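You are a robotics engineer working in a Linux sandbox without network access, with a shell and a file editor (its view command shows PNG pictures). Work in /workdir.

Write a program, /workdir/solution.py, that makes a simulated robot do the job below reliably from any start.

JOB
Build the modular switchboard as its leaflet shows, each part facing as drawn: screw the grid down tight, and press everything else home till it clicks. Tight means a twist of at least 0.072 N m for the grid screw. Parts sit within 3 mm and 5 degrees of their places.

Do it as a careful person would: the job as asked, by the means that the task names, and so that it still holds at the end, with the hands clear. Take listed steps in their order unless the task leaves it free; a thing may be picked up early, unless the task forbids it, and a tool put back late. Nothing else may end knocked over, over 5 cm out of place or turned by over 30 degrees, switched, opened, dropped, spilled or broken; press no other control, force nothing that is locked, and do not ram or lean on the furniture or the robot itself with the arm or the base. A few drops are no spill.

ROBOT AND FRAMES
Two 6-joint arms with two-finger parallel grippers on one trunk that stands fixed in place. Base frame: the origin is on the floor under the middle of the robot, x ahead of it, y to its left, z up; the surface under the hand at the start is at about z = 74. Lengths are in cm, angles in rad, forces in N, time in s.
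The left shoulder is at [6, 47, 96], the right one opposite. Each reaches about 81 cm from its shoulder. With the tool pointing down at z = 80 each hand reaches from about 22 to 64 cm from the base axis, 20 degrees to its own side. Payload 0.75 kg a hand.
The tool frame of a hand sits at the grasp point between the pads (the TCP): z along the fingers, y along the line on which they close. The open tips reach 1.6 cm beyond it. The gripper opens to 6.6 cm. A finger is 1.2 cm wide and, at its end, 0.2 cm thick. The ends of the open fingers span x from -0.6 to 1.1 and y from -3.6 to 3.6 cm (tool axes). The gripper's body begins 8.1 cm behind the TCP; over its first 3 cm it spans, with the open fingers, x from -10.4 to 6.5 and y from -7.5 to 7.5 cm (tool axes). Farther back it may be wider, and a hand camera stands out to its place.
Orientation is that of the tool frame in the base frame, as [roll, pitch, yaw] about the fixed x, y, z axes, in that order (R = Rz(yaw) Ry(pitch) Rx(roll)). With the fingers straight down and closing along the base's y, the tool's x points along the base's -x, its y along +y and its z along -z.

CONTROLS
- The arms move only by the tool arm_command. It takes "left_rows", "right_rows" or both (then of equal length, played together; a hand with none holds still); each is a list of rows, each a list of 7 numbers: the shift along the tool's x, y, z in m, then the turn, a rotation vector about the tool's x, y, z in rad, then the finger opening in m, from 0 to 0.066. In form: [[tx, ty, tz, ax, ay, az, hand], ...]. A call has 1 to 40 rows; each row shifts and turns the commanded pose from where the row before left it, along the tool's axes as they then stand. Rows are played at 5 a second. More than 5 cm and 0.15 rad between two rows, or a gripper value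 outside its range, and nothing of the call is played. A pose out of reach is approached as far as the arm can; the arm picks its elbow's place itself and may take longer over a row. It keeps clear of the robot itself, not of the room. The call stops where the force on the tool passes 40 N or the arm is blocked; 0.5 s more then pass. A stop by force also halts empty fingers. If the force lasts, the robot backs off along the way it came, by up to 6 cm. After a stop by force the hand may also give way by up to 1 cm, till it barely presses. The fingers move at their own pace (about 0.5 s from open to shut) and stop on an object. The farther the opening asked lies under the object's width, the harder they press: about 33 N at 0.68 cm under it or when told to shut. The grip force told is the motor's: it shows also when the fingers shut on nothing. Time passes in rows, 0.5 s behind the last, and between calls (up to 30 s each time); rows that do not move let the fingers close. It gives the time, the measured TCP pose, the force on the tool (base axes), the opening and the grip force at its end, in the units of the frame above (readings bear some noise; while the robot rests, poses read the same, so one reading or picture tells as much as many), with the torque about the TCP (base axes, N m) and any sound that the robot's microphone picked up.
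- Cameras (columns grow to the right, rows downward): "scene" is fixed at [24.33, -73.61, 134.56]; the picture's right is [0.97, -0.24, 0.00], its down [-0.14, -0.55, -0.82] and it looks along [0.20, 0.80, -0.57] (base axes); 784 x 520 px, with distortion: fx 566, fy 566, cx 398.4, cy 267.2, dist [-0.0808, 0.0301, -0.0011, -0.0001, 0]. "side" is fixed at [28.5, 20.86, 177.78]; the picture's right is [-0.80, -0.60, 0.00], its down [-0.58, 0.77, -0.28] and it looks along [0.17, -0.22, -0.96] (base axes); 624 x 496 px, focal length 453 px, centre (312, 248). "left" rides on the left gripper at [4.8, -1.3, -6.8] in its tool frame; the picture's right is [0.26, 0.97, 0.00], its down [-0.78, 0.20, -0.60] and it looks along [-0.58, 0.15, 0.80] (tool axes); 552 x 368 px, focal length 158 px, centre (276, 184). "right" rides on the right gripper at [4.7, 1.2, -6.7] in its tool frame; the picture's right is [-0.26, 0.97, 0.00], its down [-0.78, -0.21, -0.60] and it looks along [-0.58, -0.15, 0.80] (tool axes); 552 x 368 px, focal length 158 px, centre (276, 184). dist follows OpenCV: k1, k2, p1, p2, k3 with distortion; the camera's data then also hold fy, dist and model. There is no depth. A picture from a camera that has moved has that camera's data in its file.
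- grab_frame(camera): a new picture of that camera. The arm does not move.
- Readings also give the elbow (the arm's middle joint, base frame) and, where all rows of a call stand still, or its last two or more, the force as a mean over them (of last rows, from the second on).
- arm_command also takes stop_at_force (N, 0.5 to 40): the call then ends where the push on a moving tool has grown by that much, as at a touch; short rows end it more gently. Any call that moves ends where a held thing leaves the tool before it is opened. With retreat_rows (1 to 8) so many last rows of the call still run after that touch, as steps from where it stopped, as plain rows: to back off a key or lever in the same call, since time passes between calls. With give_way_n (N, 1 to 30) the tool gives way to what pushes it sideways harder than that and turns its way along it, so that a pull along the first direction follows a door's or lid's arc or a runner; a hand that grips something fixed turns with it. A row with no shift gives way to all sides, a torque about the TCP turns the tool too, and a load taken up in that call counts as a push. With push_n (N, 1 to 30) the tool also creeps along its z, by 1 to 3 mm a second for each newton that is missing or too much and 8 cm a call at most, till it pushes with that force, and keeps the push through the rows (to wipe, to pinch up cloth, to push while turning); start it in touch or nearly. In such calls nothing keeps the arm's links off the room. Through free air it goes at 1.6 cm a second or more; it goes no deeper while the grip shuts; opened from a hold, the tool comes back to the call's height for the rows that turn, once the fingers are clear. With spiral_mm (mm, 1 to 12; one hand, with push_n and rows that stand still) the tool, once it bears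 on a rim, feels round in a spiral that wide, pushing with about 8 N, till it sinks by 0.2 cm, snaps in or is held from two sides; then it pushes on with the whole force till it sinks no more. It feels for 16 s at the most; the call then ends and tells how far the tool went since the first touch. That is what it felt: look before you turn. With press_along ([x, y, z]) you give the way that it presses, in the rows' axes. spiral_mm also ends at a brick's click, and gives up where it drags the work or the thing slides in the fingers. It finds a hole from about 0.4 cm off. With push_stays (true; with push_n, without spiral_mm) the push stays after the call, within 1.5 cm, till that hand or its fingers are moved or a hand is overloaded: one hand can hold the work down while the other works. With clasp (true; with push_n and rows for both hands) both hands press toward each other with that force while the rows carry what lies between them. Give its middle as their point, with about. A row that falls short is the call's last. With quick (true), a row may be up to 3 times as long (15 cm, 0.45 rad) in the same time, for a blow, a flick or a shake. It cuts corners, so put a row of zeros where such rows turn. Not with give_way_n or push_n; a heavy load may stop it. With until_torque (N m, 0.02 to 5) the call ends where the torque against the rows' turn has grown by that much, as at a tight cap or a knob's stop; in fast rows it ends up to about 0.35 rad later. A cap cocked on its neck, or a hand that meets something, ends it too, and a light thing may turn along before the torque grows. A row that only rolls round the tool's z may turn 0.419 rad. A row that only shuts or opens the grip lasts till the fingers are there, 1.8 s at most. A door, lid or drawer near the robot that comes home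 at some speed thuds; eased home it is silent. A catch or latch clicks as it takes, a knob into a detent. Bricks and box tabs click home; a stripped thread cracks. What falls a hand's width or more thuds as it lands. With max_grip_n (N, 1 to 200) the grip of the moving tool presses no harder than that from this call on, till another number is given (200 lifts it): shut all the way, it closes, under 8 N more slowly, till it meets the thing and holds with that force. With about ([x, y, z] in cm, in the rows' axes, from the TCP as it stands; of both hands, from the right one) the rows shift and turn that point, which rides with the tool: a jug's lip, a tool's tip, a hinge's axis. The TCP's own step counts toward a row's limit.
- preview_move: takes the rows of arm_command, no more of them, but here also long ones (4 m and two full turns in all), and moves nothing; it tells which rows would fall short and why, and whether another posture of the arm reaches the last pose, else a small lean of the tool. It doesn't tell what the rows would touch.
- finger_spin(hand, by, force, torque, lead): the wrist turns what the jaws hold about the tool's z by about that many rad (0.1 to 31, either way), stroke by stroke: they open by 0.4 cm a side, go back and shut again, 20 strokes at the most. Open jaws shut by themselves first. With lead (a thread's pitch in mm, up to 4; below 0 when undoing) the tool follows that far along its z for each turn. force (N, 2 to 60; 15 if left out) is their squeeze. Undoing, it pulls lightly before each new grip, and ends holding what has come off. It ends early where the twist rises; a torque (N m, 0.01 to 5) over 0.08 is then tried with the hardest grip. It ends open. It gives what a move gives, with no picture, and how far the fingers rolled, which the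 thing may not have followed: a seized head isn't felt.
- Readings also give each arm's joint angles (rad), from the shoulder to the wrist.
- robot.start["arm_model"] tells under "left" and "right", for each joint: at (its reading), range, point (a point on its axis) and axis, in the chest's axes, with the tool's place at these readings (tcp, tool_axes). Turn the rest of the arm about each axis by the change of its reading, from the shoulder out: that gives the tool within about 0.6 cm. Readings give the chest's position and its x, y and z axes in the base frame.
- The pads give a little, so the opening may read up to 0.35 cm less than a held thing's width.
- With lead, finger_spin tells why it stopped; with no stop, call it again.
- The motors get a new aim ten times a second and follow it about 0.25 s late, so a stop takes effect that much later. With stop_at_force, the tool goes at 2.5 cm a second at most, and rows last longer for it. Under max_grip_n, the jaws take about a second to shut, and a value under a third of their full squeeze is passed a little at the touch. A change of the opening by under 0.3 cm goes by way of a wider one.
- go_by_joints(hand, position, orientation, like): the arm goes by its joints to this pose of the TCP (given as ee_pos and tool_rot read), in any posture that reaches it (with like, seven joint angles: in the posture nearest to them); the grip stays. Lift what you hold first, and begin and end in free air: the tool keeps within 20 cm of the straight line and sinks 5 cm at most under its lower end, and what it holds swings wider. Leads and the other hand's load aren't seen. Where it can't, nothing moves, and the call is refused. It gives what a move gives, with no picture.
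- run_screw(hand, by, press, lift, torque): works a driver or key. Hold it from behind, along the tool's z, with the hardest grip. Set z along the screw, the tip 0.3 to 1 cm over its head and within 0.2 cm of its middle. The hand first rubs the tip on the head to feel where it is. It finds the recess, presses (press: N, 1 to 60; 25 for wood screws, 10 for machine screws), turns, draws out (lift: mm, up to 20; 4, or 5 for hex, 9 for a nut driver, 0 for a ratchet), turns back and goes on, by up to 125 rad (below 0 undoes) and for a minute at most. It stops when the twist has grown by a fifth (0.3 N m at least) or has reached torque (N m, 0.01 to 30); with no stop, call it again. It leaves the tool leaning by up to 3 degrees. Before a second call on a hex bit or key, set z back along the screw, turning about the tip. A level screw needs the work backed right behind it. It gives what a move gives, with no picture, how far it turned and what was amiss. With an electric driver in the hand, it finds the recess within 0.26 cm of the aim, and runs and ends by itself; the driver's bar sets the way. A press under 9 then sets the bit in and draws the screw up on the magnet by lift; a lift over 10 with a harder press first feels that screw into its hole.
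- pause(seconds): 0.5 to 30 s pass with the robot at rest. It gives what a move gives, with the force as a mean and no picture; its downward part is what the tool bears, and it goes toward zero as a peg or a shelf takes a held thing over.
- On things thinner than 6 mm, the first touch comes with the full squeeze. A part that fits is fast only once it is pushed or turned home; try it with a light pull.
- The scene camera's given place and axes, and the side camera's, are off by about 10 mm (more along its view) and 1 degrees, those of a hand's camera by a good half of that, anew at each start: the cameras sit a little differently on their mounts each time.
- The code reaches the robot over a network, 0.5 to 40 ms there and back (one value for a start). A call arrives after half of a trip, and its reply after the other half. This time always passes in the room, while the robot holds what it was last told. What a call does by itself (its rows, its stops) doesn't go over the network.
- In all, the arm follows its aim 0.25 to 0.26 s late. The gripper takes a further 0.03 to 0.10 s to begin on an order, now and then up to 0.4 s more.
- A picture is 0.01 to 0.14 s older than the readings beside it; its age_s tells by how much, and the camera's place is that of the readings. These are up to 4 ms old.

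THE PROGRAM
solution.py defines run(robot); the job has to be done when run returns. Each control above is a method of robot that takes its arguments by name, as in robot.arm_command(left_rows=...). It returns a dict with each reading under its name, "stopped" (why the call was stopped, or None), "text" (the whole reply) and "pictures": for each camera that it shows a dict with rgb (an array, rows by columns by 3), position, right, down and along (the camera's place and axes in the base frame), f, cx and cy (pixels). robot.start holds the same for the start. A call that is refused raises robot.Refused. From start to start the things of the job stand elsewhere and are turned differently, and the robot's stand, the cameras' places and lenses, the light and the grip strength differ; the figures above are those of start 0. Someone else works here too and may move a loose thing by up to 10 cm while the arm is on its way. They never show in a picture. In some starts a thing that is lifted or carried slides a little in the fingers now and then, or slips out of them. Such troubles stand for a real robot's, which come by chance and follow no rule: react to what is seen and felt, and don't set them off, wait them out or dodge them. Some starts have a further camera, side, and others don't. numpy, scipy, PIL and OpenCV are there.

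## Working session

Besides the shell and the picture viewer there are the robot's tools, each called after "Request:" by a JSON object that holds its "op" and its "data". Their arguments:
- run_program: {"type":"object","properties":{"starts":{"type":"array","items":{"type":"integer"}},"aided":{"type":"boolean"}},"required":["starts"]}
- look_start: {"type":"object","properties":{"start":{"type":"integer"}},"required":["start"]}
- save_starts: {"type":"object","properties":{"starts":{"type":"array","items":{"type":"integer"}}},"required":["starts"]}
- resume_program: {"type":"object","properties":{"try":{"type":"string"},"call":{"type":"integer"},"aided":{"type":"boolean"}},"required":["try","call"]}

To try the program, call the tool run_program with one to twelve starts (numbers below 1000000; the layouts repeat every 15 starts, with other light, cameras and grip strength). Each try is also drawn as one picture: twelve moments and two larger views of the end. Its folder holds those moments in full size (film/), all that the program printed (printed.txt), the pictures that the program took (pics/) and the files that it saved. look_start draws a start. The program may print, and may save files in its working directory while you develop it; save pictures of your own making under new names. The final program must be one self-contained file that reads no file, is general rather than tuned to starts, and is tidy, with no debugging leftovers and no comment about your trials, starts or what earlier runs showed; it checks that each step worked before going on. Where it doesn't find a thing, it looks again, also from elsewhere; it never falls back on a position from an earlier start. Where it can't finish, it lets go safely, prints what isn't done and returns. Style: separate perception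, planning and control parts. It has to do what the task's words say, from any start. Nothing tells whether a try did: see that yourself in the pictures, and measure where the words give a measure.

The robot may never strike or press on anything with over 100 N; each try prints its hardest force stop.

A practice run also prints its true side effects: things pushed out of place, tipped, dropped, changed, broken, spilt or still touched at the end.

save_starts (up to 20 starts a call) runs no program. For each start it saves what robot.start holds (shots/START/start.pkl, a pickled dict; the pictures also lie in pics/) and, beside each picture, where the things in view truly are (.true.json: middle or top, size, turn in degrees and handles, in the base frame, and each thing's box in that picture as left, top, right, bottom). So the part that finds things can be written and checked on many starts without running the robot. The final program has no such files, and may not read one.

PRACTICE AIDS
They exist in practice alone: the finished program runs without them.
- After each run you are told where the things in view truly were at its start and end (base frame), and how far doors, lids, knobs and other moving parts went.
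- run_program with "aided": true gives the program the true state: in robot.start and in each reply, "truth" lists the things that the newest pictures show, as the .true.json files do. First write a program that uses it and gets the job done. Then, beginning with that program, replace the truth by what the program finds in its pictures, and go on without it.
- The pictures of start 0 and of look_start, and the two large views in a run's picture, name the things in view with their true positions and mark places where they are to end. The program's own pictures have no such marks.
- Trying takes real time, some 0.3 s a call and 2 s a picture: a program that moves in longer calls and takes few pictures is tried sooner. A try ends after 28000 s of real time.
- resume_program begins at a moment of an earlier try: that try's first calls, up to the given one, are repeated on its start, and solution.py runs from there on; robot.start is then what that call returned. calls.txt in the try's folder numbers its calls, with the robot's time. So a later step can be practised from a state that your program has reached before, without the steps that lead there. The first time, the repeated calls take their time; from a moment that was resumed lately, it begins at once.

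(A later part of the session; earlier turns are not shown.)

```bash
cd /workdir && cat src/e_control.py
```

```text
# ======================================================================================
# Control
# ======================================================================================


def camera_pose(shot):
    pose = shift(*shot["position"])
    pose[:3, :3] = Rotation.from_matrix(np.array([shot["right"], shot["down"], shot["along"]]).T).as_matrix()
    return pose


class Arm:
    """Moves one arm in the work frame, and makes up for the sag and the friction of its soft joints."""

    SAG = np.array([0, -11.2, -7.6, -7, -2.4, 0]) / 1000
    FRICTION = np.array([2, 4.5, 4, 3.3, 3.4, 3.2]) / 1000
    LOAD_FRICTION = np.array([0, 5.7, 4, 0, 2, 0]) / 1000

    def __init__(self, robot, side, sounds):
        self.robot, self.side, self.sounds = robot, side, sounds
        self.linkage = Linkage(robot.start, side)
        self.read(robot.start)
        mount = inverse(self.linkage.pose(self.q)) @ camera_pose(robot.start["pictures"][side])
        self.calibration = Calibration(self.linkage, mount)
        self.aim = self.q  # what the motors were last told; None where the robot has changed that by itself
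        self.trim = np.zeros(6)
        self.opening = WIDEST
        self.load = None  # what the hand holds, placed in the tool's frame
        self.holds = []  # the poses in which to expect it there
        self.purchase = None  # the pose in which it was meant to be held

    def read(self, reply):
        pose = shift(*reply[self.side + "_ee_pos"])
        pose[:3, :3] = Rotation.from_euler("xyz", reply[self.side + "_tool_rot"]).as_matrix()
        self.linkage.posture = -1 if reply[self.side + "_joint angles"][5] < 0 else 1
        self.q = self.linkage.joints(pose)
        self.width = reply[self.side + "_width"]
        self.force, self.torque = (np.array(reply[self.side + name]) for name in ("_contact_force", "_ft_torque"))
        self.stopped = reply.get("stopped")
        self.sounds.update((reply.get("heard") or "").replace(",", " ").split())
        self.reply = reply  #dbg
        if reply.get("heard") or self.stopped or 'out of reach' in reply['text']: report(self, '  !')  #dbg

    @property
    def tool(self):
        return self.calibration.tool(self.q)

    @property
    def rest(self):
        """A pose on the arm's own side, out of the other arm's way."""
        return self.calibration.base @ shift(*self.linkage.shoulder + [29, 0, 10]) @ FINGERS_DOWN

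    def station(self, bend):
        """Joint angles with room for the wrist to bend up or down like this, on the way from the shoulder to the box."""
        outward = -apply(self.calibration.base, self.linkage.shoulder)
        return np.array([self.linkage.sense * np.arctan2(outward[1], outward[0]), 0, 2.06, 0, bend, 0])

    @property
    def slide(self):
        """How far the load has slid out from between the pads."""
        return (apply(inverse(self.load.pose), PAD) - apply(inverse(self.purchase), PAD))[2]

    def twist_about(self, point):
        """The torque on the tool about the upright through the point, in N m."""
        return (self.torque + np.cross(self.tool[:3, 3] - point, self.force) / 100)[2]

    def body(self):
        """Points on the hand and on what it holds, with their margins."""
        points, margins = hand_points(max(self.width, self.opening), self.calibration.mount)
        if self.load:
            held = apply(self.load.pose, self.load.shape.surface())
            points, margins = np.r_[points, held], np.r_[margins, np.zeros(len(held))]
        return points, margins

    def aims(self, joints):
        """The aims that draw the joints through these angles; the first one only takes up the slack."""
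        at, aims = self.q, []
        for q in joints:
            levers = self.linkage.weight_levers(q)
            pull = np.clip((q - at) / 0.001, -1, 1)
            lead = self.trim + self.SAG * levers + pull * (self.FRICTION + self.LOAD_FRICTION * abs(levers))
            aims += [q + lead] if aims else [at + lead, q + lead]
            at = np.where(abs(pull) < 1, at, q)
        return aims

    def play(self, steps, **options):
        """Sends rows for these steps in the tool's axes."""
        rows = [[*np.round(np.divide(step, [100, 100, 100, 1, 1, 1]), 7).tolist(), self.opening / 100] for step in steps]
        for first in range(0, len(rows), 40):
            try:
                self.read(self.robot.arm_command(**{self.side + "_rows": rows[first:first + 40]}, **options))
            except self.robot.Refused as refusal:
                self.aim = None
                raise Failure("the robot refused a move") from refusal
            if self.stopped or "push_n" in options:
                self.aim = None
                return

    def follow(self, tools):
        """Runs through the tool poses, one in each row."""
        self.follow_joints(self.calibration.joints(np.array(tools)))

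    def follow_joints(self, joints):
        if self.aim is None:
            self.settle(self.tool, learn=False)
        aims, steps = self.aims(joints), []
        for before, after in itertools.pairwise(map(self.linkage.pose, [self.aim, *aims])):
            step = difference(inverse(before) @ after, shift())
            count = int(max(length(step[:3]) / 4.9, length(step[3:]) / 0.149)) + 1
            steps += [np.r_[apply(turn(-step[3:] * i / count), step[:3]), step[3:]] / count for i in range(count)]
        self.aim = aims[-1]
        self.play(steps)
        if self.stopped:
            raise Failure("the arm was stopped on its way")

    def settle(self, goal, learn=True):
        """Goes the last millimetres to a pose, by an aim that does not build on earlier ones."""
        aim = self.aims([self.calibration.joints(goal)])[-1]
        pose = self.linkage.pose(aim)
        try:
            self.read(self.robot.go_by_joints(hand=self.side, position=pose[:3, 3].tolist(),
                                              orientation=Rotation.from_matrix(pose[:3, :3]).as_euler("xyz").tolist(),
                                              like=np.insert(aim, 2, 0).tolist()))
            self.aim = self.q if self.stopped else aim
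        except self.robot.Refused:
            self.aim = self.q if self.aim is None else self.aim
            self.follow([goal])
        if learn and length(goal[:3, 3] - self.tool[:3, 3]) < 0.4:
            self.trim = np.clip(self.trim + 0.15 * (self.calibration.joints(goal) - self.q), -0.008, 0.008)

    def go(self, goal, pace=1.0):
        self.follow(sweep(self, self.tool, goal, pace))

    def travel(self, goal, things):
        self.follow(route(self, goal, things))
        self.settle(goal)

    def move_joints(self, goal):
        """Turns all joints evenly to these angles."""
        self.follow_joints(np.linspace(self.q, goal, int(abs(goal - self.q).max() / 0.09) + 2)[1:])

    def wait(self):
        self.read(self.robot.pause(seconds=0.5))

    def grip(self, opening, rows=3, **options):
        self.opening = float(np.clip(opening, 0, WIDEST))
        self.play(np.zeros((rows, 6)), **options)

    def push(self, force, rows, **options):
        """Presses straight down."""
        self.play(np.zeros((rows, 6)), push_n=force, press_along=(-self.tool[2, :3]).tolist(), **options)

    def roll(self, angle, rate=0.4, **options):
        """Turns the last joint alone."""
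        if self.aim is None:
            self.settle(self.tool, learn=False)
        count = int(abs(angle) / rate) + 1
        self.aim = self.aim + self.linkage.sense * angle * np.eye(6)[5]
        self.play([np.eye(6)[5] * angle / count] * count, **options)

    def picture(self):
        shot = self.robot.grab_frame(camera=self.side)["pictures"][self.side]
        return Picture(shot, self.q, self.width, self.calibration.mount, self.calibration.camera(self.q)[0])
```

```bash
cd /workdir && sed -n 292,362p src/c_perception.py
```

```text
        cores = np.c_[0.3 + 0 * points[:, 0], np.sign(points[:, 1]) * (picture.opening / 2 + 0.55), 0 * points[:, 0]]
        normals *= np.sign(((picture.project(points) - picture.project(cores)) * normals).sum(1))[:, None]
        pixels = picture.project(points - offsets[:, None])
        for distance in (-5, -2, 2, 5):
            light = np.minimum(picture.colours(pixels + distance * normals).mean(-1), 130)
            contrast = contrast + np.sign(distance) * light.sum(1)
        sights.append((picture, [fingers]))
    for picture in pictures:
        picture.camera = shift(*offsets[np.argmax(contrast)]) @ given
    return locate_camera(sights, spread(*Calibration.PRIOR[Calibration.MOUNT]), (8, 4, 2))


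def find_box(picture):
    """The camera's pose in the work frame, from a picture whose camera is roughly placed over the mat."""
    cell = 0.5
    axis = np.arange(-50, 50, cell)
    points = lattice(axis, axis, [BOX_TOP - 1]).reshape(len(axis), len(axis), 3)
    rgb = picture.colours(picture.project(points)) + 10
    wood = np.clip((rgb[..., 0] - rgb[..., 2]) / (rgb[..., 0] + rgb[..., 2]) - 0.1, -0.25, 0.25) * picture.shows(points)
    near = np.arange(-18, 18.1, cell)
    candidates = []
    for yaw in np.arange(-16, 17, 4) * DEG:
        gap = (abs(apply(turn(-yaw * Z), lattice(near, near, [0]))[:, :2]) - [BOX_X, BOX_Y]).max(1)
        pattern = ((gap < 0.3) * 1.0 - 1.3 * ((gap > 0.3) & (gap < 4))).reshape(len(near), len(near))
        match = cv2.filter2D(wood, -1, pattern, borderType=cv2.BORDER_CONSTANT)
        x, y, _ = points.reshape(-1, 3)[match.argmax()]
        candidates.append((match.max(), turn(-yaw * Z) @ shift(-x, -y) @ picture.camera))
    fits = []
    for _, camera in sorted(candidates, key=lambda candidate: -candidate[0])[:4]:
        about_box = lever(camera[:3, 3] - BOX_TOP * Z)
        covariance = about_box @ spread(2, 2, 2, 0.07, 0.07, 0.07) @ about_box.T
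        for scale in (0.95, 1.0, 1.05):
            picture.camera = shift(*camera[:3, 3] * (scale - 1)) @ camera
            picture.camera = locate_camera([(picture, [Thing(BOX)])], covariance, (8, 5, 3)).pose
            fits.append(locate_camera([(picture, [Thing(BOX), Thing(BENCH)])], covariance, (6, 3, 2)))
    picture.camera = max(fits, key=lambda fit: fit.contrast).pose
    return hunt_camera(picture, covariance, [Thing(BOX), Thing(BENCH)])


def colour_miss(pictures, part, others):
    """How badly the colours of the part's patches match the pictures, from 0 to 1."""
    spots = np.array(part.kind.patches)
    points, normals = apply(part.pose, spots[:, :3]), spots[:, 3:6] @ part.pose[:3, :3].T
    upright = 1 - np.maximum(normals[:, 2:], 0)
    expected, tolerance = spots[:, 6:9] - upright * [0.9, 0, 0], spots[:, 9:] + upright * [0.3, 0.1, 0.02]
    misses, weights = np.zeros(len(spots)), np.zeros(len(spots))
    for picture in pictures:
        sight = picture.eye - points
        weight = picture.shows(points) * np.maximum((unit(sight) * normals).sum(1) - 0.3, 0) * (20 / length(sight)) ** 3
        weight *= ~picture.blocked(points + 0.05 * normals, [part, *others])
        errors = picture.tones(points) - picture.mat_tone - expected
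        hand_shadow = np.interp(length(sight).mean(), [9, 18], [0.9, 0.1])
        errors[:, 0] -= np.clip(weight @ errors[:, 0] / (weight.sum() + 1e-9), -hand_shadow, 0.1)
        squares = ((errors / tolerance) ** 2).sum(1)
        misses, weights = misses + weight * squares / (squares + 4), weights + weight
    counts = np.minimum(weights, 0.5 * weights.max()) * (1 - 0.7 * upright[:, 0])
    return float(counts @ (misses / (weights + 1e-9)) / counts.sum()) if counts.any() else 1.0


def rocker_evidence(pictures, part, others):
    """The log odds that a rocker's raised end, whose walls lie in shade, is where its pose has it."""
    evidence = 0.0
    for picture in pictures:
        side = np.sign(apply(inverse(part.pose), picture.eye)[1])
        xs = np.r_[np.linspace(1.0, 1.75, 6), -np.linspace(1.0, 1.75, 6)]
        wall, top = (apply(part.pose, lattice(xs, [side * y], [z])) for y, z in ((0.9, 3.65), (0.45, 3.77)))
        foot, head, along = picture.project(apply(part.pose, [(1.4, 0, 3.5), (1.4, 0, 3.8), (0, 0, 3.5)]))
        width = abs(np.linalg.det([head - foot, unit(along - foot)]))
        if width > 0.7 and picture.shows(wall).all() and not picture.blocked(wall, others, 0.1).any():
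            shade = (picture.tones(top) - picture.tones(wall))[:, 0] @ np.sign(xs) / 6
            evidence += np.clip(50 * (width - 0.4) * shade, -12, 12)
```

```bash
cd /workdir && sed -n 1,450p src/f_job.py
```

```text
TIGHT = 2 * 0.072  # in N m: twice the twist that the job asks for, as the arm's own friction blurs the reading
THREAD = 43  # how far a screw may have to turn till its head bears on the grid
PECKS = [(0, 0, 0), *ring(0.11, 0, range(0, 360, 60)), *ring(0.22, 0, range(0, 360, 40))]  # where to feel for a hole
EMPTY = 0.15  # fingers that shut farther than this hold nothing
SCREW_OPENING = 1.4  # any wider, and a finger would meet the box's wall


class Workplace:
    """Knows the things on the bench, and moves the hand cameras to find them."""

    LOW_AREAS = [((MAT_X[0], MAT_Y[0]), (MAT_X[1], MAT_Y[1]), 0), ((TABLE_FRONT, -42), (MAT_X[0], 42), TABLE_Z),
                 ((15, -33), (16.5, -28), HOLDER_FLOOR)]
    RACK_AREAS = [((MAT_X[0], 14), (MAT_X[1], MAT_Y[1]), RACK_TOP)]

    def __init__(self, robot):
        self.sounds = collections.Counter()
        self.dice = np.random.default_rng(0)  # makes a second try differ from the first
        self.arms = [Arm(robot, side, self.sounds) for side in ("left", "right")]
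        self.arm = None  # the one that is over the bench
        self.box, self.bench, self.fittings = Thing(BOX), Thing(BENCH), Thing(FITTINGS)
        self.seats = leaflet()
        self.loose, self.built = [], []
        self.bearing = shift()  # the work frame as the arm had to take it when it last had a free view of the box
        self.keep_out = []  # the room that the other arm takes up while both are over the bench
        self.driver_home = None
        self.lost = []  # kinds of parts that are gone, each with the point where it was last known to be

    def missing(self):
        kinds = [seat.kind for seat in self.seats if seat.part is None] + [DRIVER]
        for part in self.loose:
            kinds.remove(part.kind)
        return kinds

    def parts(self, without=None):
        return [part for part in (*self.loose, *self.built) if part is not without]

    def things(self, without=None):
        stand = Thing(STAND, (self.arm or self.arms[0]).calibration.base)
        return [self.box, self.bench, self.fittings, Thing(ROOM), stand, *self.keep_out, *self.parts(without)]

    def travel(self, goal):
        self.arm.travel(goal, [*self.things(), Thing(CLUTTER)])

    def use(self, arm):
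        """Makes this arm the working one; the other goes out of its way."""
        if self.arm not in (None, arm):
            self.travel(self.arm.rest)
        self.arm = arm
        return arm

    def look(self, learn=False):
        """A picture whose camera is placed by the box and the bench, as far as it shows them."""
        picture, calibration = self.arm.picture(), self.arm.calibration
        fit = hunt_camera(picture, calibration.doubt(picture.joints), [self.box, self.bench], self.parts())
        say('look', self.arm.side, fit.score, fit.found, fit.sought, dd(difference(fit.pose, picture.camera)))  #dbg
        if fit.found > 40 and fit.share > 0.6:
            picture.camera = fit.pose
            if learn and fit.share > 0.75:
                calibration.learn_view(picture.joints, fit.pose, fit.information)
        return picture

    def calibrate(self, arm):
        """Learns how the camera sits on the hand, where the box stands, and how the joints' readings err."""
        calibration = self.use(arm).calibration = Calibration(arm.linkage, arm.calibration.given_mount)
        outward = np.sign(arm.linkage.shoulder[1])
        for y, pitch in ((38, 0.9), (30, 1.0), (44, 0.8)):
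            arm.go(calibration.base @ shift(35, outward * y, 112) @ turn(-pitch * Y) @ FINGERS_DOWN)
            pictures = []
            for opening in (0.8, 3.5, WIDEST):
                arm.grip(opening, 4)
                pictures.append(arm.picture())
            fit = find_mount(pictures)
            say('mount', fit.found, fit.sought, dd(difference(fit.pose, calibration.given_mount)))  #dbg
            if fit.share > 0.8:
                break
        else:
            raise Failure("the camera does not show its fingers")
        calibration.learn_mount(fit.pose, fit.information)
        for x, y in [(38, 6), (35, -4), (40, 16), (33, 6)] + self.dice.uniform(-1.5, 1.5, (4, 2)):
            arm.go(within_reach(arm, calibration.base @ shift(x, y, 99) @ turn(-outward * 0.3 * X) @ FINGERS_DOWN))
            picture = arm.picture()
            fit = find_box(picture)
            say('box', fit.found, fit.sought)  #dbg
            if fit.found > 120 and fit.share > 0.8:
                break
        else:
            raise Failure("the wall box is not to be seen")
        calibration.learn_view(picture.joints, fit.pose, fit.information)
        pictures = [picture]
        for x, y, distance, step in ((0, 0, 24, 0.7), (0, 0, 22, 0.9), (0, 0, 20, 1.2), (0, 0, 18, 1.5), (0, 0, 17, 2),
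                                     (-4, 10, 20, 2), (0, 0, 16, 2), (-5, 18, 20, 2), (0, 0, 16, 2), (0, 0, 16, 2)):
            tools = viewpoints(arm, [x, outward * y, BOX_TOP], distance, [*self.things(), Thing(CLUTTER)])[::3]
            joints = calibration.joints(tools)
            near = length(joints - arm.q) < step
            if near.any():
                self.travel(tools[near][np.argmax([np.linalg.det(calibration.doubt(q)) for q in joints[near]])])
                pictures.append(self.look(learn=True))
        if calibration.revise(pictures, [self.box, self.bench]) < 0.83:
            raise Failure("the views of the wall box do not agree")
        return pictures[4:]

    def view(self, target, distance, learn=False, sight=None):
        """Takes a picture of the target, if either arm can: from above, or along the line of sight either way."""
        for arm in sorted(self.arms, key=lambda arm: arm is not self.arm):
            tools = viewpoints(arm, target, distance, [*self.things(), Thing(CLUTTER)])
            if len(tools):
                rays = unit(target - (tools @ arm.calibration.mount)[:, :3, 3])
                askew = length(tools[:, :2, 2]) if sight is None else 2 * abs(abs(rays @ sight) - 0.75)
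                self.use(arm)
                self.travel(tools[np.argmin(length(arm.calibration.joints(tools) - arm.q) + 4 * askew)])
                return [self.look(learn)]
        return []

    def survey(self):
        """Calibrates both arms and finds the parts."""
        for arm in self.arms:
            arm.go(shift(z=4) @ arm.tool)
            arm.go(arm.rest)
        pictures = []
        for arm, ys in zip(self.arms, ((8, 21, 33), (-3, -15, -25, -35))):
            pictures += self.calibrate(arm)
            for row, y in enumerate(ys):
                for x in ((-10, 2, 14) if y < -10 else (-8, 12))[::(-1) ** row]:
                    pictures += self.view([x, y, 2], 19, learn=True)
        mark, driver = recognise(pictures, Part(DRIVER, DRIVER_RESTING), [self.box])
        if mark > LIKELY + 0.1 and DRIVER in self.missing():
            self.adopt(driver)
        self.discover(pictures)
        for x, y in ((13, -10), (12, -34), (2, -19), (-9, -13), (-9, -31), (3, -37), (14, -21), (-12, -2), (11, 27), (-4, 27)):
            if any(kind.plate == (y > 0) for kind in self.missing()):
                pictures += self.view([x, y, 2], 22 if y > 0 else 15)
                self.discover(pictures, np.array([x, y]))

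    def spot(self, pictures, kinds, around, fallen=False):
        """The parts of these kinds that the pictures show, anywhere or within 14 cm of a point."""
        found = []
        for big in (True, False):
            areas = self.LOW_AREAS[:1] + self.RACK_AREAS if big else self.LOW_AREAS
            if fallen:
                areas = areas + [(p.pose[:2, 3] - 12, p.pose[:2, 3] + 12, apply(p.pose, p.shape.high)[2])
                                 for p in self.parts() if p.kind.plate]
                areas += [((-BOX_X, -BOX_Y), (BOX_X, BOX_Y), z) for z in (FLOOR, LEDGE_TOP, BOX_TOP, FACE)]
            if around is not None:
                areas = [(np.maximum(low, around[:2] - 14), np.minimum(high, around[:2] + 14), z) for low, high, z in areas]
            areas = [area for area in areas if np.less(area[0], area[1]).all()]
            for tipped in (False, True)[:1 + (fallen and not big)]:
                found += find_parts(pictures, [kind for kind in kinds if (kind.shape.radius > 8) == big], areas,
                                    [self.box, self.bench, self.fittings, *self.parts(), *found * (not fallen)], tipped)
        return found

    def adopt(self, part):
        say('found', part.kind.name, pp(part.pose), getattr(part, 'mark', ''), part.evidence)  #dbg
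        self.loose.append(part)
        if part.kind is DRIVER and self.driver_home is None:
            self.driver_home = part.pose

    def discover(self, pictures, around=None):
        """Adds the missing parts that stand plainly on the bench."""
        for part in self.spot(pictures, self.missing(), around):
            self.adopt(part)

    def second_look(self, part):
        """Close pictures from two sides of a part that has been spotted."""
        middle = apply(part.pose, (part.shape.low + part.shape.high) / 2)
        return [picture for sight in (X, Y) for picture in self.view(middle, 12 + part.shape.radius / 2, sight=sight)]

    def search(self, kind, near, views=None):
        """Looks over the bench, first near the given point, for a missing part of this kind. Tells if it is found."""
        pictures, mirages = [], [np.full(3, np.inf)]
        for target, distance in search_pattern(near)[:views] if kind in self.missing() else ():
            self.arm.opening = WIDEST
            for picture in self.view(target, distance):
                pictures = [*pictures[-7:], picture]
                self.review(picture)
                for part in self.spot(pictures, [kind] * 3, target, fallen=True) if len(pictures) > 1 else ():
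                    if length(mirages - part.pose[:3, 3]).min() > 0.7:
                        closer = self.second_look(part)
                        mark, seen = recognise(closer or pictures, part, [self.box, self.fittings, *self.parts()])
                        say('spotted', pp(part.pose), part.mark, mark)  #dbg
                        if mark > SURE - 0.05:
                            self.adopt(seen)
                            return True
                        pictures, mirages = pictures + closer, mirages + [part.pose[:3, 3]]
        return False

    def lose(self, part):
        say('lost', part.kind.name, pp(part.pose))  #dbg
        self.loose.remove(part)
        self.lost.append((part.kind, part.pose[:3, 3]))

    def find_lost(self):
        for _ in range(4):
            if self.lost:
                self.search(*self.lost.pop(0), views=6)
        self.lost.clear()

    def supply(self, kind):
        """The loose parts of this kind; they are searched for if none is known."""
        self.find_lost()
        if not any(part.kind is kind for part in self.loose) and not self.search(kind, self.arm.tool[:3, 3]):
            raise Failure(f"the {kind.name} is nowhere to be seen")
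        return [part for part in self.loose if part.kind is kind]

    def review(self, picture):
        """Forgets the loose parts that the picture would show plainly if they were still in their places."""
        for part in list(self.loose):
            tops = apply(part.pose, part.shape.corners())
            tops, others = tops[np.argsort(tops[:, 2])[4:]], [self.box, self.fittings, *self.parts(part)]
            plain = picture.shows(tops) & (length(tops - picture.eye) < 20) & ~picture.blocked(tops, others)
            if plain.all() and part.kind is not SCREW and recognise([picture], part, others)[0] < LIKELY:
                self.lose(part)

    def confirm(self, part, picture):
        """Updates a loose part from a close picture."""
        snap('confirm', self, part)  #dbg
        mark, seen = recognise([picture], part, [self.box, *self.parts(part)])
        say('confirm', part.kind.name, mark, *([dd(difference(seen.pose, part.pose)), seen.evidence] if seen else []))  #dbg
        if mark < LIKELY - 0.14 * (part.kind is SCREW):  # glare may blot out half of a screw's head
            self.lose(part)
            raise Failure(f"the {part.kind.name} is not where it was")
        if part.kind in FACING_SIGNS:
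            seen.evidence += part.evidence * np.sign(seen.pose[:3, 0] @ part.pose[:3, 0])
            seen.pose = seen.pose @ turn(np.pi * (seen.evidence < 0) * Z)
        part.pose, part.evidence = seen.pose, abs(seen.evidence)

    def inspect(self, part):
        """Looks at a rocker switch from its sides, which tells best which way it faces."""
        part.inspected = True
        for distance in (14, 12.5, 16):
            for picture in self.view(apply(part.pose, CAP_TOP * Z), distance, sight=part.pose[:3, 1]):
                self.confirm(part, picture)
            if part.evidence > 8:
                return

    @property
    def grid(self):
        return next((part for part in self.built if part.kind is GRID), None)

    @property
    def grid_play(self):
        """How the grid is shifted and turned in the box."""
        return shift(*self.grid.pose[:2, 3]) @ turn(yaw_of(self.grid.pose) * Z) if self.grid else shift()

    def landmarks(self, without):
        parts = [part for part in self.built if part is not without]
        modules = [part for part in parts if part.kind in MODULES]
        if len(modules) == len(MODULES):
            parts = [part for part in parts if part not in modules] + [Thing(FULL_ROWS, self.grid_play)]
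        return [self.box, *parts]

    def sight_box(self, without=None):
        """A picture placed by the box and what is built into it, and the work frame as the arm has to take it."""
        picture, load = self.arm.picture(), self.arm.load
        expected, others = picture.camera, [part for part in self.parts() if part is without or part in self.loose]
        snap('box', self, without)  #dbg
        if load and load.kind is not SCREW:  # a screw cannot be told from the hole behind it
            self.check_hold(picture)
        about_box = lever(picture.eye - BOX_TOP * Z)
        doubt = self.arm.calibration.doubt(picture.joints) + about_box @ spread(0.15, 0.15, 0, 0, 0, 0.01) @ about_box.T
        veiled = load and load.kind.plate
        if veiled:
            picture.camera = inverse(self.bearing) @ expected
            doubt = about_box @ spread(0.12, 0.12, 0.04, 0.001, 0.001, 0.001) @ about_box.T
        fit = place_camera(picture, doubt, self.landmarks(without), others, load)
        self.fit = fit  #dbg
        picture.camera = fit.pose if fit.share > 0.5 else expected
        frame = expected @ inverse(picture.camera)
        self.bearing = self.bearing if veiled else frame
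        return picture, frame

    def check_hold(self, picture):
        """Updates how the working hand holds its load."""
        load = self.arm.load
        snap('hold', self)  #dbg
        fit, hold = locate_held(picture, load.shape, self.arm.holds)
        self.hold = fit, difference(fit.pose, load.pose)  #dbg
        if self.arm.width < EMPTY or fit.share < 0.45:
            say('hold', self.arm.width, fit.found, fit.sought)  #dbg
            raise Failure(f"the {load.kind.name} does not sit in the fingers")
        load.pose, self.arm.holds = fit.pose, [hold]


class Builder(Workplace):
    """Takes the parts, puts them into their seats and makes them fast."""

    def place_of(self, seat):
        """The seat's pose; all that the grid bears follows its play."""
        return seat.pose if seat.kind in (GRID, SCREW) else self.grid_play @ seat.pose

    def sight_seat(self, seat):
        """The seat's pose as the working arm has to take it. A screw has to pass the grid's hole first."""
        picture, frame = self.sight_box(seat.part)
        if seat.kind is not SCREW:
            return frame @ self.place_of(seat)
        self.grid.pose = locate([picture], self.grid, spread(0.1, 0.1, *[1e-3] * 3, 0.01), (3, 2), [self.box]).pose
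        return frame @ self.grid_play @ seat.pose

    def lift(self, height):
        self.arm.go(within_reach(self.arm, shift(z=height) @ self.arm.tool), 0.25)

    def take(self, part, carry):
        """Comes down over the part, looking at it on the way, and closes the fingers on it."""
        arm, planned = self.use(carry.arm), part.pose
        arm.opening = min(carry.opening + FINGER_GAP, WIDEST)
        self.travel(within_reach(arm, shift(z=max(2.4, 5 - apply(planned @ carry.take, PAD)[2])) @ planned @ carry.take))
        arm.opening = carry.opening
        for rise in (1.6, 0):
            picture = arm.picture()
            self.confirm(part, picture)
            self.review(picture)
            if part.kind.symmetry == ROUND:
                part.pose = part.pose @ turn(yaw_of(inverse(part.pose) @ planned) * Z)
            change = difference(part.pose, planned)
            if self.lost or length(change[:3]) > 1 or length(change[3:]) > 0.3:
                raise Failure(f"the {part.kind.name} or a part beside it lies otherwise than it seemed")
            goal = within_reach(arm, shift(z=rise) @ part.pose @ carry.take) if rise else part.pose @ carry.take
            arm.go(goal, 0.2)
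            arm.settle(goal)
        say('at', dd(difference(arm.tool, goal)), arm.force)  #dbg
        if length(difference(arm.tool, goal)[:3]) > 0.4:
            self.lose(part)
            raise Failure(f"something keeps the hand from the {part.kind.name}")
        arm.grip(0, 5, max_grip_n=200)
        if not carry.width - 0.5 < arm.width < carry.opening - FINGER_GAP + 0.25:
            say('width', arm.width)  #dbg
            arm.grip(carry.opening)
            self.lift(2.5)
            raise Failure(f"the fingers missed the {part.kind.name}")
        self.loose.remove(part)
        slip = apply(inverse(arm.tool) @ goal, PAD) - PAD
        arm.load, arm.purchase, part.pose = part, carry.held, shift(slip[0], 0, slip[2]) @ carry.held
        self.lift(1.6)
        unturned = difference(inverse(carry.take), carry.held)
        arm.holds = [nudged(part.pose, share * unturned) for share in np.linspace(0, 1, int(length(unturned[3:]) / 0.12) + 1)]
        self.check_hold(arm.picture())
        say('held', self.hold[0].found, self.hold[0].sought, dd(self.hold[1]), 'w', arm.width)  #dbg

    def let_go(self, pose):
        """Opens the fingers round the load, which then has this pose, and draws them off upwards."""
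        arm, part = self.arm, self.arm.load
        for gap in (1.1, 0.8, 0.6, 0.45):
            if clearance(hand_points(arm.width + gap, arm.calibration.mount), shift(z=0.3) @ arm.tool, self.things()) > 0.05:
                break
        arm.grip(arm.width + gap, 4)
        arm.load, part.pose = None, pose
        self.lift(2.5)
        return part

    def set_down(self, place):
        """Stands the load on the mat."""
        arm = self.arm
        self.travel(within_reach(arm, shift(z=1) @ place @ inverse(arm.load.pose)))
        self.check_hold(arm.picture())
        for rise in (0.3, -0.1):
            arm.go(shift(z=rise) @ place @ inverse(arm.load.pose), 0.1)
            arm.settle(shift(z=rise) @ place @ inverse(arm.load.pose), learn=rise > 0)
        say('set down', dd(difference(arm.tool @ arm.load.pose, place)), arm.force)  #dbg
        self.loose.append(self.let_go(place))

    def align(self, seat, twist, rise, tolerance, tries):
        """Brings the load over its seat by sight. Gives the seat's pose as the arm has to take it."""
        arm, radius = self.arm, length(seat.kind.shape.high[:2])
        for left in reversed(range(tries)):
            target = self.sight_seat(seat) @ twist
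            if seat.kind.symmetry == ROUND:
                arm.load.pose = arm.load.pose @ turn(yaw_of(inverse(arm.tool @ arm.load.pose) @ target) * Z)
            tool = shift(z=rise) @ target @ inverse(arm.load.pose)
            if np.isinf(strain(arm, tool)):
                tool = within_reach(arm, tool, arm.load.pose[:3, 3])
            goal = tool @ arm.load.pose
            room = clearance(hand_points(arm.width, arm.calibration.mount), shift(z=seat.release - rise) @ tool, self.things())
            leans = np.isinf(strain(arm, tool)) or tilt_of(goal) * radius > 0.3 + rise - seat.entry
            if leans or room < -0.6 or arm.slide > 0.4:
                say('turned', room, arm.slide, pp(tool @ FINGERS_DOWN), pp(goal))  #dbg
                raise Failure(f"the {seat.kind.name} has shifted in the fingers")

            def miss():
                step = difference(arm.tool @ arm.load.pose, goal)
                return max(abs(step[:2]).max() + 0.7 * radius * abs(step[5]), abs(step[2]) / 4, length(step[3:5]) * min(radius, 2))

            say('align', rise, miss(), dd(difference(arm.tool @ arm.load.pose, goal)), 'box', self.fit.found, self.fit.sought, pp(target), 'hold', self.hold[0].found, self.hold[0].sought, dd(self.hold[1]), arm.slide)  #dbg
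            if miss() < tolerance:
                break
            for _ in range(4):
                arm.settle(tool)
                if miss() < 0.8 * tolerance:
                    break
        return target

    def lower(self, target, rise, pace):
        """Lowers the load to this height over the target. Gives the height that it has got to."""
        arm = self.arm
        arm.go(shift(z=rise) @ target @ inverse(arm.load.pose), pace)
        say('lower', rise, dd(difference(arm.tool @ arm.load.pose, target)), arm.force)  #dbg
        return self.height_over(target)

    def height_over(self, target):
        return (self.arm.tool @ self.arm.load.pose)[2, 3] - target[2, 3]

    def enter(self, seat, twist):
        """Gets the load past the rim of its seat, by feel where it comes down on it. Gives the seat's pose."""
        arm = self.arm
        inside = seat.entry - min(0.35, 0.4 * (seat.entry - seat.release))
        for attempt in range(4):
            target = self.align(seat, twist, seat.entry + 0.42, 0.05, 3)
            if self.lower(target, max(seat.entry - 0.7, seat.release - 0.05), 0.06) > inside and attempt:
                if seat.kind is COVER:
                    return target  # there is no room for the fingers, so it is left to be shuffled in
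                arm.push(4, 3, spiral_mm=3)
                say('spiral', dd(difference(arm.tool @ arm.load.pose, target)), arm.force)  #dbg
                target = shift(*difference(arm.tool @ arm.load.pose, target)[:2]) @ target
            if self.height_over(target) < inside:
                return target
            self.lift(0.5)
        raise Failure(f"the {seat.kind.name} does not go into its seat")

    def peck(self, target, rim, hover, spots):
        """Tries a screw's tip at spots round the target. Tells whether it has sunk into a hole with a rim this high."""
        arm = self.arm
        for i, spot in enumerate(spots):
            above = shift(*spot + hover * Z) @ target @ inverse(arm.load.pose)
            if i:
                arm.go(above, 0.1)
                for _ in range(2):
                    arm.settle(above, learn=False)
            if self.lower(shift(*spot) @ target, rim - 0.6, 0.06) < rim - 0.24:
                return True
        return False

    def gauge(self, target, level):
        """Touches the grid beside its hole with the screw, which tells how far from the camera the tip is."""
        arm, beside = self.arm, shift(0.7) @ target
        arm.settle(shift(z=level + 0.42) @ beside @ inverse(arm.load.pose))
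        excess = self.lower(beside, level - 0.5, 0.06) - level
        self.lift(0.5)
        ray = arm.load.pose[:3, 3] - arm.calibration.mount[:3, 3]
        arm.load.pose = shift(*-excess * ray / (arm.tool[2, :3] @ ray)) @ arm.load.pose

    def plant(self, seat, goal):
        """Feels a screw through the grid's hole and into the mouth of the box's thread."""
        arm, ledge = self.arm, LEDGE_TOP - SCREW_FOOT
        for attempt, count in enumerate((1, 7, 16, 16)):
            self.travel(within_reach(arm, shift(z=seat.entry + 2.5) @ goal @ inverse(arm.purchase)))
            self.check_hold(arm.picture())
            target = self.align(seat, shift(), seat.entry + 1.0, 0.15, 2)
            if attempt:
                self.gauge(target, seat.entry)
            target = self.align(seat, shift(), seat.entry + 0.42, 0.05, 3)
            if self.peck(target, seat.entry, seat.entry + 0.35, PECKS[:count]):
                if self.peck(inverse(self.grid_play) @ target, ledge, ledge + 0.2, PECKS[:min(count, 7)]) or attempt > 1:
```

```bash
cd /workdir && sed -n 451,900p src/f_job.py
```

```text
                    return
            self.lift(1.2)
        raise Failure("the screw does not go into its hole")

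    def insert(self, seat, twist):
        """Sets the load into its seat, and presses it home if it can."""
        arm, clicks = self.arm, self.sounds["snap"]
        clear = seat.entry + (2.0 if seat.kind in MODULES else 1.0)
        self.travel(within_reach(arm, shift(z=clear) @ self.place_of(seat) @ twist @ inverse(arm.load.pose)))
        self.align(seat, twist, clear, 0.15, 3)
        target = self.enter(seat, twist)
        if seat.kind in MODULES:
            target = shift(y=-0.08) @ target  # keeps its cap off the neighbour's
        if seat.kind is not COVER:
            self.lower(target, seat.release - 0.05, 0.1)
            for factor in (0.5, 1) if seat.kind is KNOB else (1, 1.8):
                if seat.force and self.sounds["snap"] == clicks and (factor <= 1 or self.height_over(target) > 0.45):
                    arm.push(factor * seat.force, 6)
                    say('push', dd(difference(arm.tool @ arm.load.pose, target)), arm.force)  #dbg

    def bring(self, seat):
        """Fetches a part for the seat; it changes hands or grasps on the mat where one grasp cannot do it."""
        for _ in range(10):
            parts = self.supply(seat.kind)
            part, carry = plan_carry(self.arms, parts, shift(z=seat.release) @ self.place_of(seat), self.things(), self.loose)
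            if part.kind is ROCKER and part.evidence < 8 and not part.inspected:
                self.inspect(part)
                continue
            say('PLAN', part.kind.name, pp(part.pose), carry.arm.side, carry.cost, carry.final or pp(carry.goal), 'tool', pp(part.pose @ carry.take @ FINGERS_DOWN), pp(carry.goal @ inverse(carry.held) @ FINGERS_DOWN))  #dbg
            if carry.final and part.kind.plate:
                self.use(carry.arm).opening = carry.opening
                self.travel(within_reach(carry.arm, shift(z=1.2) @ carry.goal @ inverse(carry.held)))
                self.sight_box()
                say('bearing', self.fit.found, self.fit.sought, pp(self.bearing @ self.place_of(seat)))  #dbg
            self.take(part, carry)
            if carry.final:
                twist = turn(yaw_of(inverse(self.place_of(seat)) @ carry.goal) * Z)
                if seat.kind is SCREW:
                    self.plant(seat, carry.goal)
                else:
                    self.insert(seat, twist)
                seat.part = self.let_go(carry.goal if seat.kind is SCREW else self.place_of(seat) @ twist)
                return self.built.append(seat.part)
            self.set_down(carry.goal)
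        raise Failure(f"the {seat.kind.name} cannot be brought to its seat")

    def offset_of(self, seat):
        """How far the part is seen to be off its seat. One that is not in it at all counts as loose again."""
        picture, _ = self.sight_box(seat.part)
        part, others = seat.part, [self.box, *self.parts(seat.part)]
        home = shift(z=seat.pose[2, 3] - part.pose[2, 3]) @ part.pose
        fits = [locate([picture], Thing(part.shape, shift(z=rise) @ home), spread(0.08, 0.08, 0.3, 0.02, 0.02, 0.02),
                       (5, 3, 2), others) for rise in np.arange(0, seat.entry + 0.2, 0.45)]
        fit = max(fits, key=lambda fit: fit.share + 0.1 * (fit is fits[0]))
        say('offset', [(f.found, f.sought) for f in fits], dd(difference(fit.pose, home)))  #dbg
        if fit.share < 0.4:
            self.unseat(seat, None)
        if seat.kind is GRID and fit.pose[2, 3] < home[2, 3] + 0.2:
            part.pose = shift(*fit.pose[:2, 3], home[2, 3]) @ turn(yaw_of(fit.pose) * Z)
        return fit.pose, difference(fit.pose, home)

    def unseat(self, seat, pose):
        part, seat.part = seat.part, None
        self.built.remove(part)
        self.loose.append(part)
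        if pose is None:
            self.lose(part)
        else:
            part.pose = pose
        raise Failure(f"the {seat.kind.name} does not sit in its place")

    def press(self, part, force, rise=0.0, **options):
        """Presses with both fingertips on the middle of a part that stands this high over its seat."""
        top = apply(part.pose, part.kind.patches[0][2] * Z) + rise * Z
        arm, arm.opening, tool = plan_press(self.arms, part, top, self.things(part))
        self.use(arm)
        self.travel(within_reach(arm, shift(z=2) @ tool))
        tool = self.sight_box(part)[1] @ tool
        arm.go(shift(z=0.9) @ tool, 0.2)
        arm.settle(shift(z=0.9) @ tool)
        arm.go(shift(z=0.1) @ tool, 0.1)
        arm.push(force, 3 if options else 10, **options)
        say('press', force, dd(difference(arm.tool, tool)), arm.force)  #dbg
        self.lift(2.5)

    def shuffle_in(self, seat):
        """Moves a plate that hangs on a rim about with the fingertips till it drops in."""
        for left in reversed(range(5)):
            pose, offset = self.offset_of(seat)
            if offset[2] + 6 * abs(offset[3:5]).sum() < seat.entry - 0.33:
                return
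            if not left or length(offset[:2]) + 10 * abs(offset[5]) > 0.6:
                self.unseat(seat, pose)
            self.press(seat.part, 2.5, offset[2], spiral_mm=3)

    @property
    def all_latched(self):
        """Whether one more catch has been heard to take than to spring open since the last part was made fast."""
        return self.sounds["snap"] > self.sounds["pop"]

    def press_round(self, latest):
        """Presses on all that may have sprung out of its catch, the nearest first, till that has clicked again.

        The knob is left out, as a push on it unlatches the regulator that bears it.
        """
        seats = [seat for seat in self.seats if seat.part and seat.force and seat.kind is not KNOB
                 and (seat.pose[2, 3] > FLOOR or self.grid is None)]
        seats.sort(key=lambda seat: length(seat.pose[:2, 3] - latest.pose[:2, 3]))
        for factor, seat in [(1, seats[0]), *((1.6, seat) for seat in seats)]:
            if not self.all_latched:
                self.press(seat.part, factor * seat.force)

    def snap_home(self, seat):
        """Presses the part till it clicks, and then whatever was heard to spring out meanwhile."""
        for factor in (1, 1.7, 2.5):
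            if self.all_latched or self.sounds["snap"] and seat.kind is KNOB:
                break
            pose, offset = self.offset_of(seat)
            if offset[2] > seat.entry - 0.15 or factor > 1 and offset[2] > 1.0:
                self.unseat(seat, pose)
            self.press(seat.part, factor * seat.force, max(offset[2] - 0.2, 0))
        if self.sounds["pop"]:
            self.press_round(seat)
        pose, offset = self.offset_of(seat)
        if length(offset[:3]) > (0.6 if self.all_latched else 0.2):
            self.unseat(seat, pose)
        self.sounds.clear()

    def pinch(self, seat, grasp):
        """Shuts the fingers over a screw. Gives the width of what they hold."""
        arm = self.arm
        goal = self.sight_box(seat.part)[1] @ grasp
        arm.settle(shift(z=0.9) @ goal)
        for _ in range(5):
            arm.settle(goal, learn=False)
            if length(difference(arm.tool, goal)[:3] * [1, 1, 2]) < 0.12:
                break
        self.d = difference(arm.tool, goal)  #dbg
        arm.grip(0)
        return arm.width

    def spin(self, seat, grasp):
        """Turns a screw with the fingers by one stroke of the wrist. Tells whether they have met its head."""
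        arm, angle = self.arm, 0
        met = 0.45 < self.pinch(seat, grasp) < 1.05
        if met:
            before = arm.q[5]
            arm.roll(STROKE, until_torque=0.2)
            angle = abs(arm.q[5] - before)
            seat.turned += max(angle, STROKE / 2) + STROKE * bool(arm.stopped and seat.turned > 0.7 * THREAD)
        say('stroke', self.d[:3], angle, bool(arm.stopped), 'w', arm.width, arm.force[2], arm.torque[2], screws_truth(self))  #dbg
        arm.grip(SCREW_OPENING)
        self.lift(1.3)
        arm.roll(-angle)
        return met

    def run_down(self, seat):
        """Spins the screw in till the fingers shut on nothing just over the place of its seated head."""
        arm, start = plan_turning(self.arms, [*seat.pose[:2, 3], GRID_TOP + 0.13])
        grasp, misses = start @ shift(-0.15), 0
        self.use(arm).opening = SCREW_OPENING
        self.travel(within_reach(arm, shift(z=1.8) @ grasp))
        for extra in range(0, 10, 2):
            while seat.turned < THREAD + extra * STROKE:
                misses += not self.spin(seat, grasp)
                if misses > 3 and not seat.turned:
                    self.unseat(seat, None)
                if misses > 3:
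                    raise Failure("the fingers miss the screw's head")
            proud = self.pinch(seat, shift(z=0.47) @ grasp) > 2 * EMPTY
            say('proud', arm.width, self.d[:3])  #dbg
            arm.grip(SCREW_OPENING)
            self.lift(1.0 if proud else 2.0)
            if not proud:
                seat.part.pose = seat.pose
                return
        seat.turned = 0
        self.unseat(seat, seat.part.pose)

    def fasten(self, seat):
        if seat.kind.plate:
            self.shuffle_in(seat)
        if seat.force:
            self.snap_home(seat)
        if seat.kind is SCREW:
            self.run_down(seat)

    def install(self, seat):
        if seat.part is None:
            self.bring(seat)
        self.fasten(seat)
        seat.done = True

    def feel_down(self, place):
        """Lowers a load that hangs in the fingers in an unknown way till it touches the mat, and leaves it there."""
        arm = self.arm
        tool = place @ inverse(arm.load.pose)
        self.travel(within_reach(arm, shift(z=min(arm.load.shape.radius, 14)) @ tool))
        drop = -arm.tool[2, :3] * (apply(arm.tool, FINGERTIP)[2] - apply(place, arm.load.shape.corners())[:, 2].min() - 0.5)
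        arm.play([np.r_[drop / 30, 0, 0, 0]] * 30, stop_at_force=12)
        self.loose.append(self.let_go(place))
        self.lose(self.loose[-1])


class Driving:
    """One hand turns a screw with the upright screwdriver while the other one's camera guides its tip."""

    HOVER, PRESS = 0.8, -0.7  # the heights over the head at which the tip is aimed

    def __init__(self, workplace, seat):
        self.workplace, self.screw = workplace, seat.part
        self.arm, self.watcher = workplace.arms
        self.head = apply(seat.pose, SCREW.shape.high * Z)
        self.views = []  # the watcher's poses, each with a picture without the screwdriver

    def pose(self, heading, rise):
        return driving_pose(self.arm, self.arm.load.pose, self.head + rise * Z, heading)

    def picture_from(self, view):
        if length(difference(view, self.watcher.tool)) > 0.5:
            self.workplace.travel(view)
        return self.workplace.sight_box(self.screw)[0]

    def post_watcher(self):
        """Holds the screwdriver high over the screw while the watcher finds its places and sees the bare head."""
        workplace, arm = self.workplace, self.arm
        arm.move_joints(arm.calibration.joints(self.pose(0.6 * SWING[0], 11)))
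        workplace.arm, workplace.keep_out = self.watcher, driving_room(arm, self.head)
        self.watcher.grip(0.5)
        views = plan_watching(self.watcher, self.watcher.picture(), self.head, [*workplace.things(), Thing(CLUTTER)])
        self.views = [(view, self.picture_from(view)) for view in views]
        fit = locate([picture for _, picture in self.views], self.screw, spread(0.06, 0.06, 0.1, *[1e-3] * 3), (3, 2))
        self.head = apply(fit.pose, SCREW.shape.high * Z)
        say('head', self.head, fit.found, fit.sought, [np.round(p.eye - self.head) for _, p in self.views])  #dbg

    def aim(self, heading, rise):
        """Brings the tip over the head by sight. Gives the hold with which the arm has to reckon at this heading."""
        arm = self.arm
        for _ in range(7):
            goal = self.pose(heading, rise)
            arm.go(goal, 0.3)
            for _ in range(2):
                arm.settle(goal)
            self.views.reverse()
            sights = [(self.picture_from(view), background) for view, background in self.views]
            expected = arm.tool @ arm.load.pose
            seen = locate_driver(sights, expected, 0.8 + 0.75 * rise)
            snap('obs', self.workplace, expected)  #dbg
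            if seen is None:
                raise Failure("the screwdriver's tip is not to be seen")
            say('tip', heading, rise, dd(difference(seen, expected)), seen[:3, 3] - self.head, trace_blade.seen[1], self.workplace.fit.found, self.workplace.fit.sought)  #dbg
            arm.load.pose = inverse(arm.tool) @ seen
            if rise == self.HOVER and length(seen[:2, 3] - self.head[:2]) < 0.5 and tilt_of(seen) < 0.03:
                return arm.load.pose
            rise = max(rise / 2, self.HOVER)
        raise Failure("the screwdriver's tip does not come over the screw")

    def swing(self, headings, rise, holds):
        """Swings the hand round the tip. Gives the twist that the arm reads at the end."""
        arm, poses = self.arm, []
        for heading in headings:
            share = (heading - SWING[0]) / (SWING[-1] - SWING[0])
            arm.load.pose = nudged(holds[0], share * difference(holds[-1], holds[0]))
            poses.append(self.pose(heading, rise))
        arm.follow(poses)
        return arm.twist_about(self.head)

    def stroke(self, holds, friction):
        """Sets the tip into the recess and turns in small steps till the screw is tight. Gives the twist at the end."""
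        arm, width = self.arm, self.arm.width
        for _ in range(3):
            arm.settle(self.pose(SWING[0], 0.3))
            if length((arm.tool @ arm.load.pose)[:2, 3] - self.head[:2]) < 0.06:
                break
        arm.go(self.pose(SWING[0], self.PRESS), 0.04)
        twists = [0, 0]
        for heading, free in zip(SWING[1:], friction):
            twists = [*twists[-2:], self.swing([heading], self.PRESS, holds) - free]
            say('  turn', heading, np.array(twists), (arm.tool @ arm.load.pose)[:3, 3] - self.head, arm.width, arm.force[2], screws_truth(self.workplace, True))  #dbg
            if np.mean(twists) > TIGHT or arm.width < width - 0.05:
                break
        slips = arm.width < width - 0.05
        twist = np.mean(twists[1:] if slips else twists)
        self.swing([min(heading + 0.03, SWING[0])], self.PRESS, holds)
        arm.go(shift(z=self.HOVER + 0.4) @ arm.tool, 0.06)
        if slips and twist < TIGHT:
            raise Failure("the screwdriver slips in the fingers")
        self.swing(SWING[SWING >= heading][::-1], self.HOVER, holds)
        return twist

    def tighten(self):
        """Gives the twist that the screw has taken, over what the arm's friction shows in a swing through the air."""
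        self.post_watcher()
        first = self.aim(SWING[0], 3.2)
        friction = [self.swing([heading], self.HOVER, [first]) for heading in SWING[1:]]
        say('friction', np.array(friction))  #dbg
        friction = np.polyval(np.polyfit(SWING[1:], friction, 4), SWING[1:])
        last = self.aim(SWING[-1], self.HOVER)
        self.swing(SWING[::-1], self.HOVER, [first, last])
        drift = None
        for _ in range(10):
            first = self.aim(SWING[0], self.HOVER)
            drift = difference(last, first) if drift is None else drift
            twist = self.stroke([first, nudged(first, drift)], friction)
            if twist > TIGHT:
                return twist
        raise Failure("the screw does not get tight")


class Job(Builder):
    """Goes through the leaflet's steps, and tries again where one of them fails."""

    def __init__(self, robot):
        super().__init__(robot)
        self.progress = 0

    def steps(self):
        """What is to be done, in words and as functions."""
        steps, screws = [("find the parts", self.survey)], [seat for seat in self.seats if seat.kind is SCREW]
        for seat in self.seats:
            steps.append((f"fit the {seat.kind.name}", functools.partial(self.install, seat)))
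            if seat is screws[-1]:
                steps += [("tighten a grid screw", functools.partial(self.tighten, screw)) for screw in screws]
                steps.append(("put the screwdriver back", self.return_driver))
        return steps

    def take_driver(self, holds):
        """Takes the screwdriver in the best of these holds. Tells whether any of them is possible."""
        driver, = self.supply(DRIVER)
        carry = plan_handling(self.arms[0], driver.pose, holds, self.things(driver))
        if np.isfinite(carry.cost):
            say('PLAN driver', carry.cost, driver.pose[:3, 3], carry.held[:3, 2:].T, carry.arm.calibration.joints(carry.goal @ carry.take))  #dbg
            driver.pose = carry.goal
            self.take(driver, carry)
        return np.isfinite(carry.cost)

    def raise_driver(self):
        """Takes the screwdriver across the fingers, by way of the empty rack where it lies far off, and stands it up."""
        arm = self.use(self.arms[0])
        if not arm.load and not self.take_driver(WORKING_HOLDS):
            if self.take_driver(FAR_HOLDS):
                self.set_down(plan_laying(arm, [DRIVER_RELAY], self.things()))
            if not self.take_driver(WORKING_HOLDS):
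                raise Failure("the hand cannot take the screwdriver where it lies")
        if arm.linkage.posture > 0:
            self.travel(arm.calibration.tool(arm.station(1.1)))
            arm.move_joints(arm.station(-0.6))
        else:
            arm.go(within_reach(arm, shift(z=4) @ arm.tool), 0.4)

    def level_driver(self):
        """Sends the watching hand away and bends the other one's wrist down again."""
        arm = self.arms[0]
        if self.keep_out or arm.q[4] < 0.2:
            self.use(arm)
            self.keep_out = []
            if arm.q[4] < -0.4:
                self.lift(3)
            arm.move_joints(arm.station(-0.6))
            arm.move_joints(arm.station(1.1))

    def tighten(self, seat):
        self.raise_driver()
        print(f"A grid screw took a twist of {Driving(self, seat).tighten():.2f} N m.")

    def return_driver(self):
        """Lays the screwdriver back into its rest; by way of the empty rack, for another hold, where that is far off."""
        arm = self.arms[0]
        self.level_driver()
        for _ in range(3):
            if arm.load:
                self.check_hold(arm.picture())
                self.set_down(plan_laying(arm, [self.driver_home, DRIVER_RELAY], self.things()))
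                self.confirm(self.loose[-1], arm.picture())
            driver, = self.supply(DRIVER)
            if length(apply(driver.pose, [0 * Z, HANDLE * Z]) - apply(self.driver_home, [0 * Z, HANDLE * Z])).max() < 2.5:
                return
            carry = plan_handling(arm, shift(z=0.35) @ self.driver_home, FAR_HOLDS, self.things(driver))
            if np.isinf(carry.cost) or not (self.take_driver([carry.held]) or self.take_driver(FAR_HOLDS)):
                break
        raise Failure("the screwdriver does not get back into its rest")

    def recover(self):
        """Frees the working hand after a step has failed."""
        for arm in self.arms:
            if arm.opening == 0:
                arm.grip(0 if arm.load else arm.width + 0.6)
            if arm.load and arm.width < EMPTY:
                self.lost.append((arm.load.kind, arm.tool[:3, 3]))
                arm.load = None
        self.level_driver()
        arm = self.arm
        if arm and not arm.load:
            self.lift(np.clip(8 - apply(arm.tool, FINGERTIP)[2], 0, 4))
        if arm and arm.load:
            if arm.load.kind is DRIVER:
                place = plan_laying(arm, [self.driver_home, DRIVER_RELAY], self.things())
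            else:
                place = plan_set_down(arm, self.things())
            try:
                self.set_down(place)
            except Failure:
                if not arm.load or arm.width < EMPTY:
                    raise
                self.feel_down(place)

    def persist(self, step, attempts=8):
        for attempt in range(attempts):
            try:
                if attempt:
                    self.recover()
                return step()
            except Failure as failure:
                say('FAILURE', failure)  #dbg
                if attempt == attempts - 1:
                    raise

    def build(self):
        for _, step in self.steps():  #final
        for _, step in self.steps()[self.progress:]:  #dbg
            if not checkpoint(self): self.progress += 1; continue  #dbg
            self.persist(step)
            self.progress += 1

    def withdraw(self):
        """Puts down whatever is still held and takes the hand out of the way."""
        for step in (self.recover, self.recover, lambda: self.travel(self.arm.rest)) if self.arm else ():
            with contextlib.suppress(Failure):
                step()


def run(robot):
    job = Job(robot)  #final
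    job = restored(robot) or Job(robot)  #dbg
    try:
        job.build()
        print("The switchboard is built.")
    except Failure as failure:
        print(f"Stopped because {failure}. Not done: " + ", ".join(name for name, _ in job.steps()[job.progress:]))
    job.withdraw()
```

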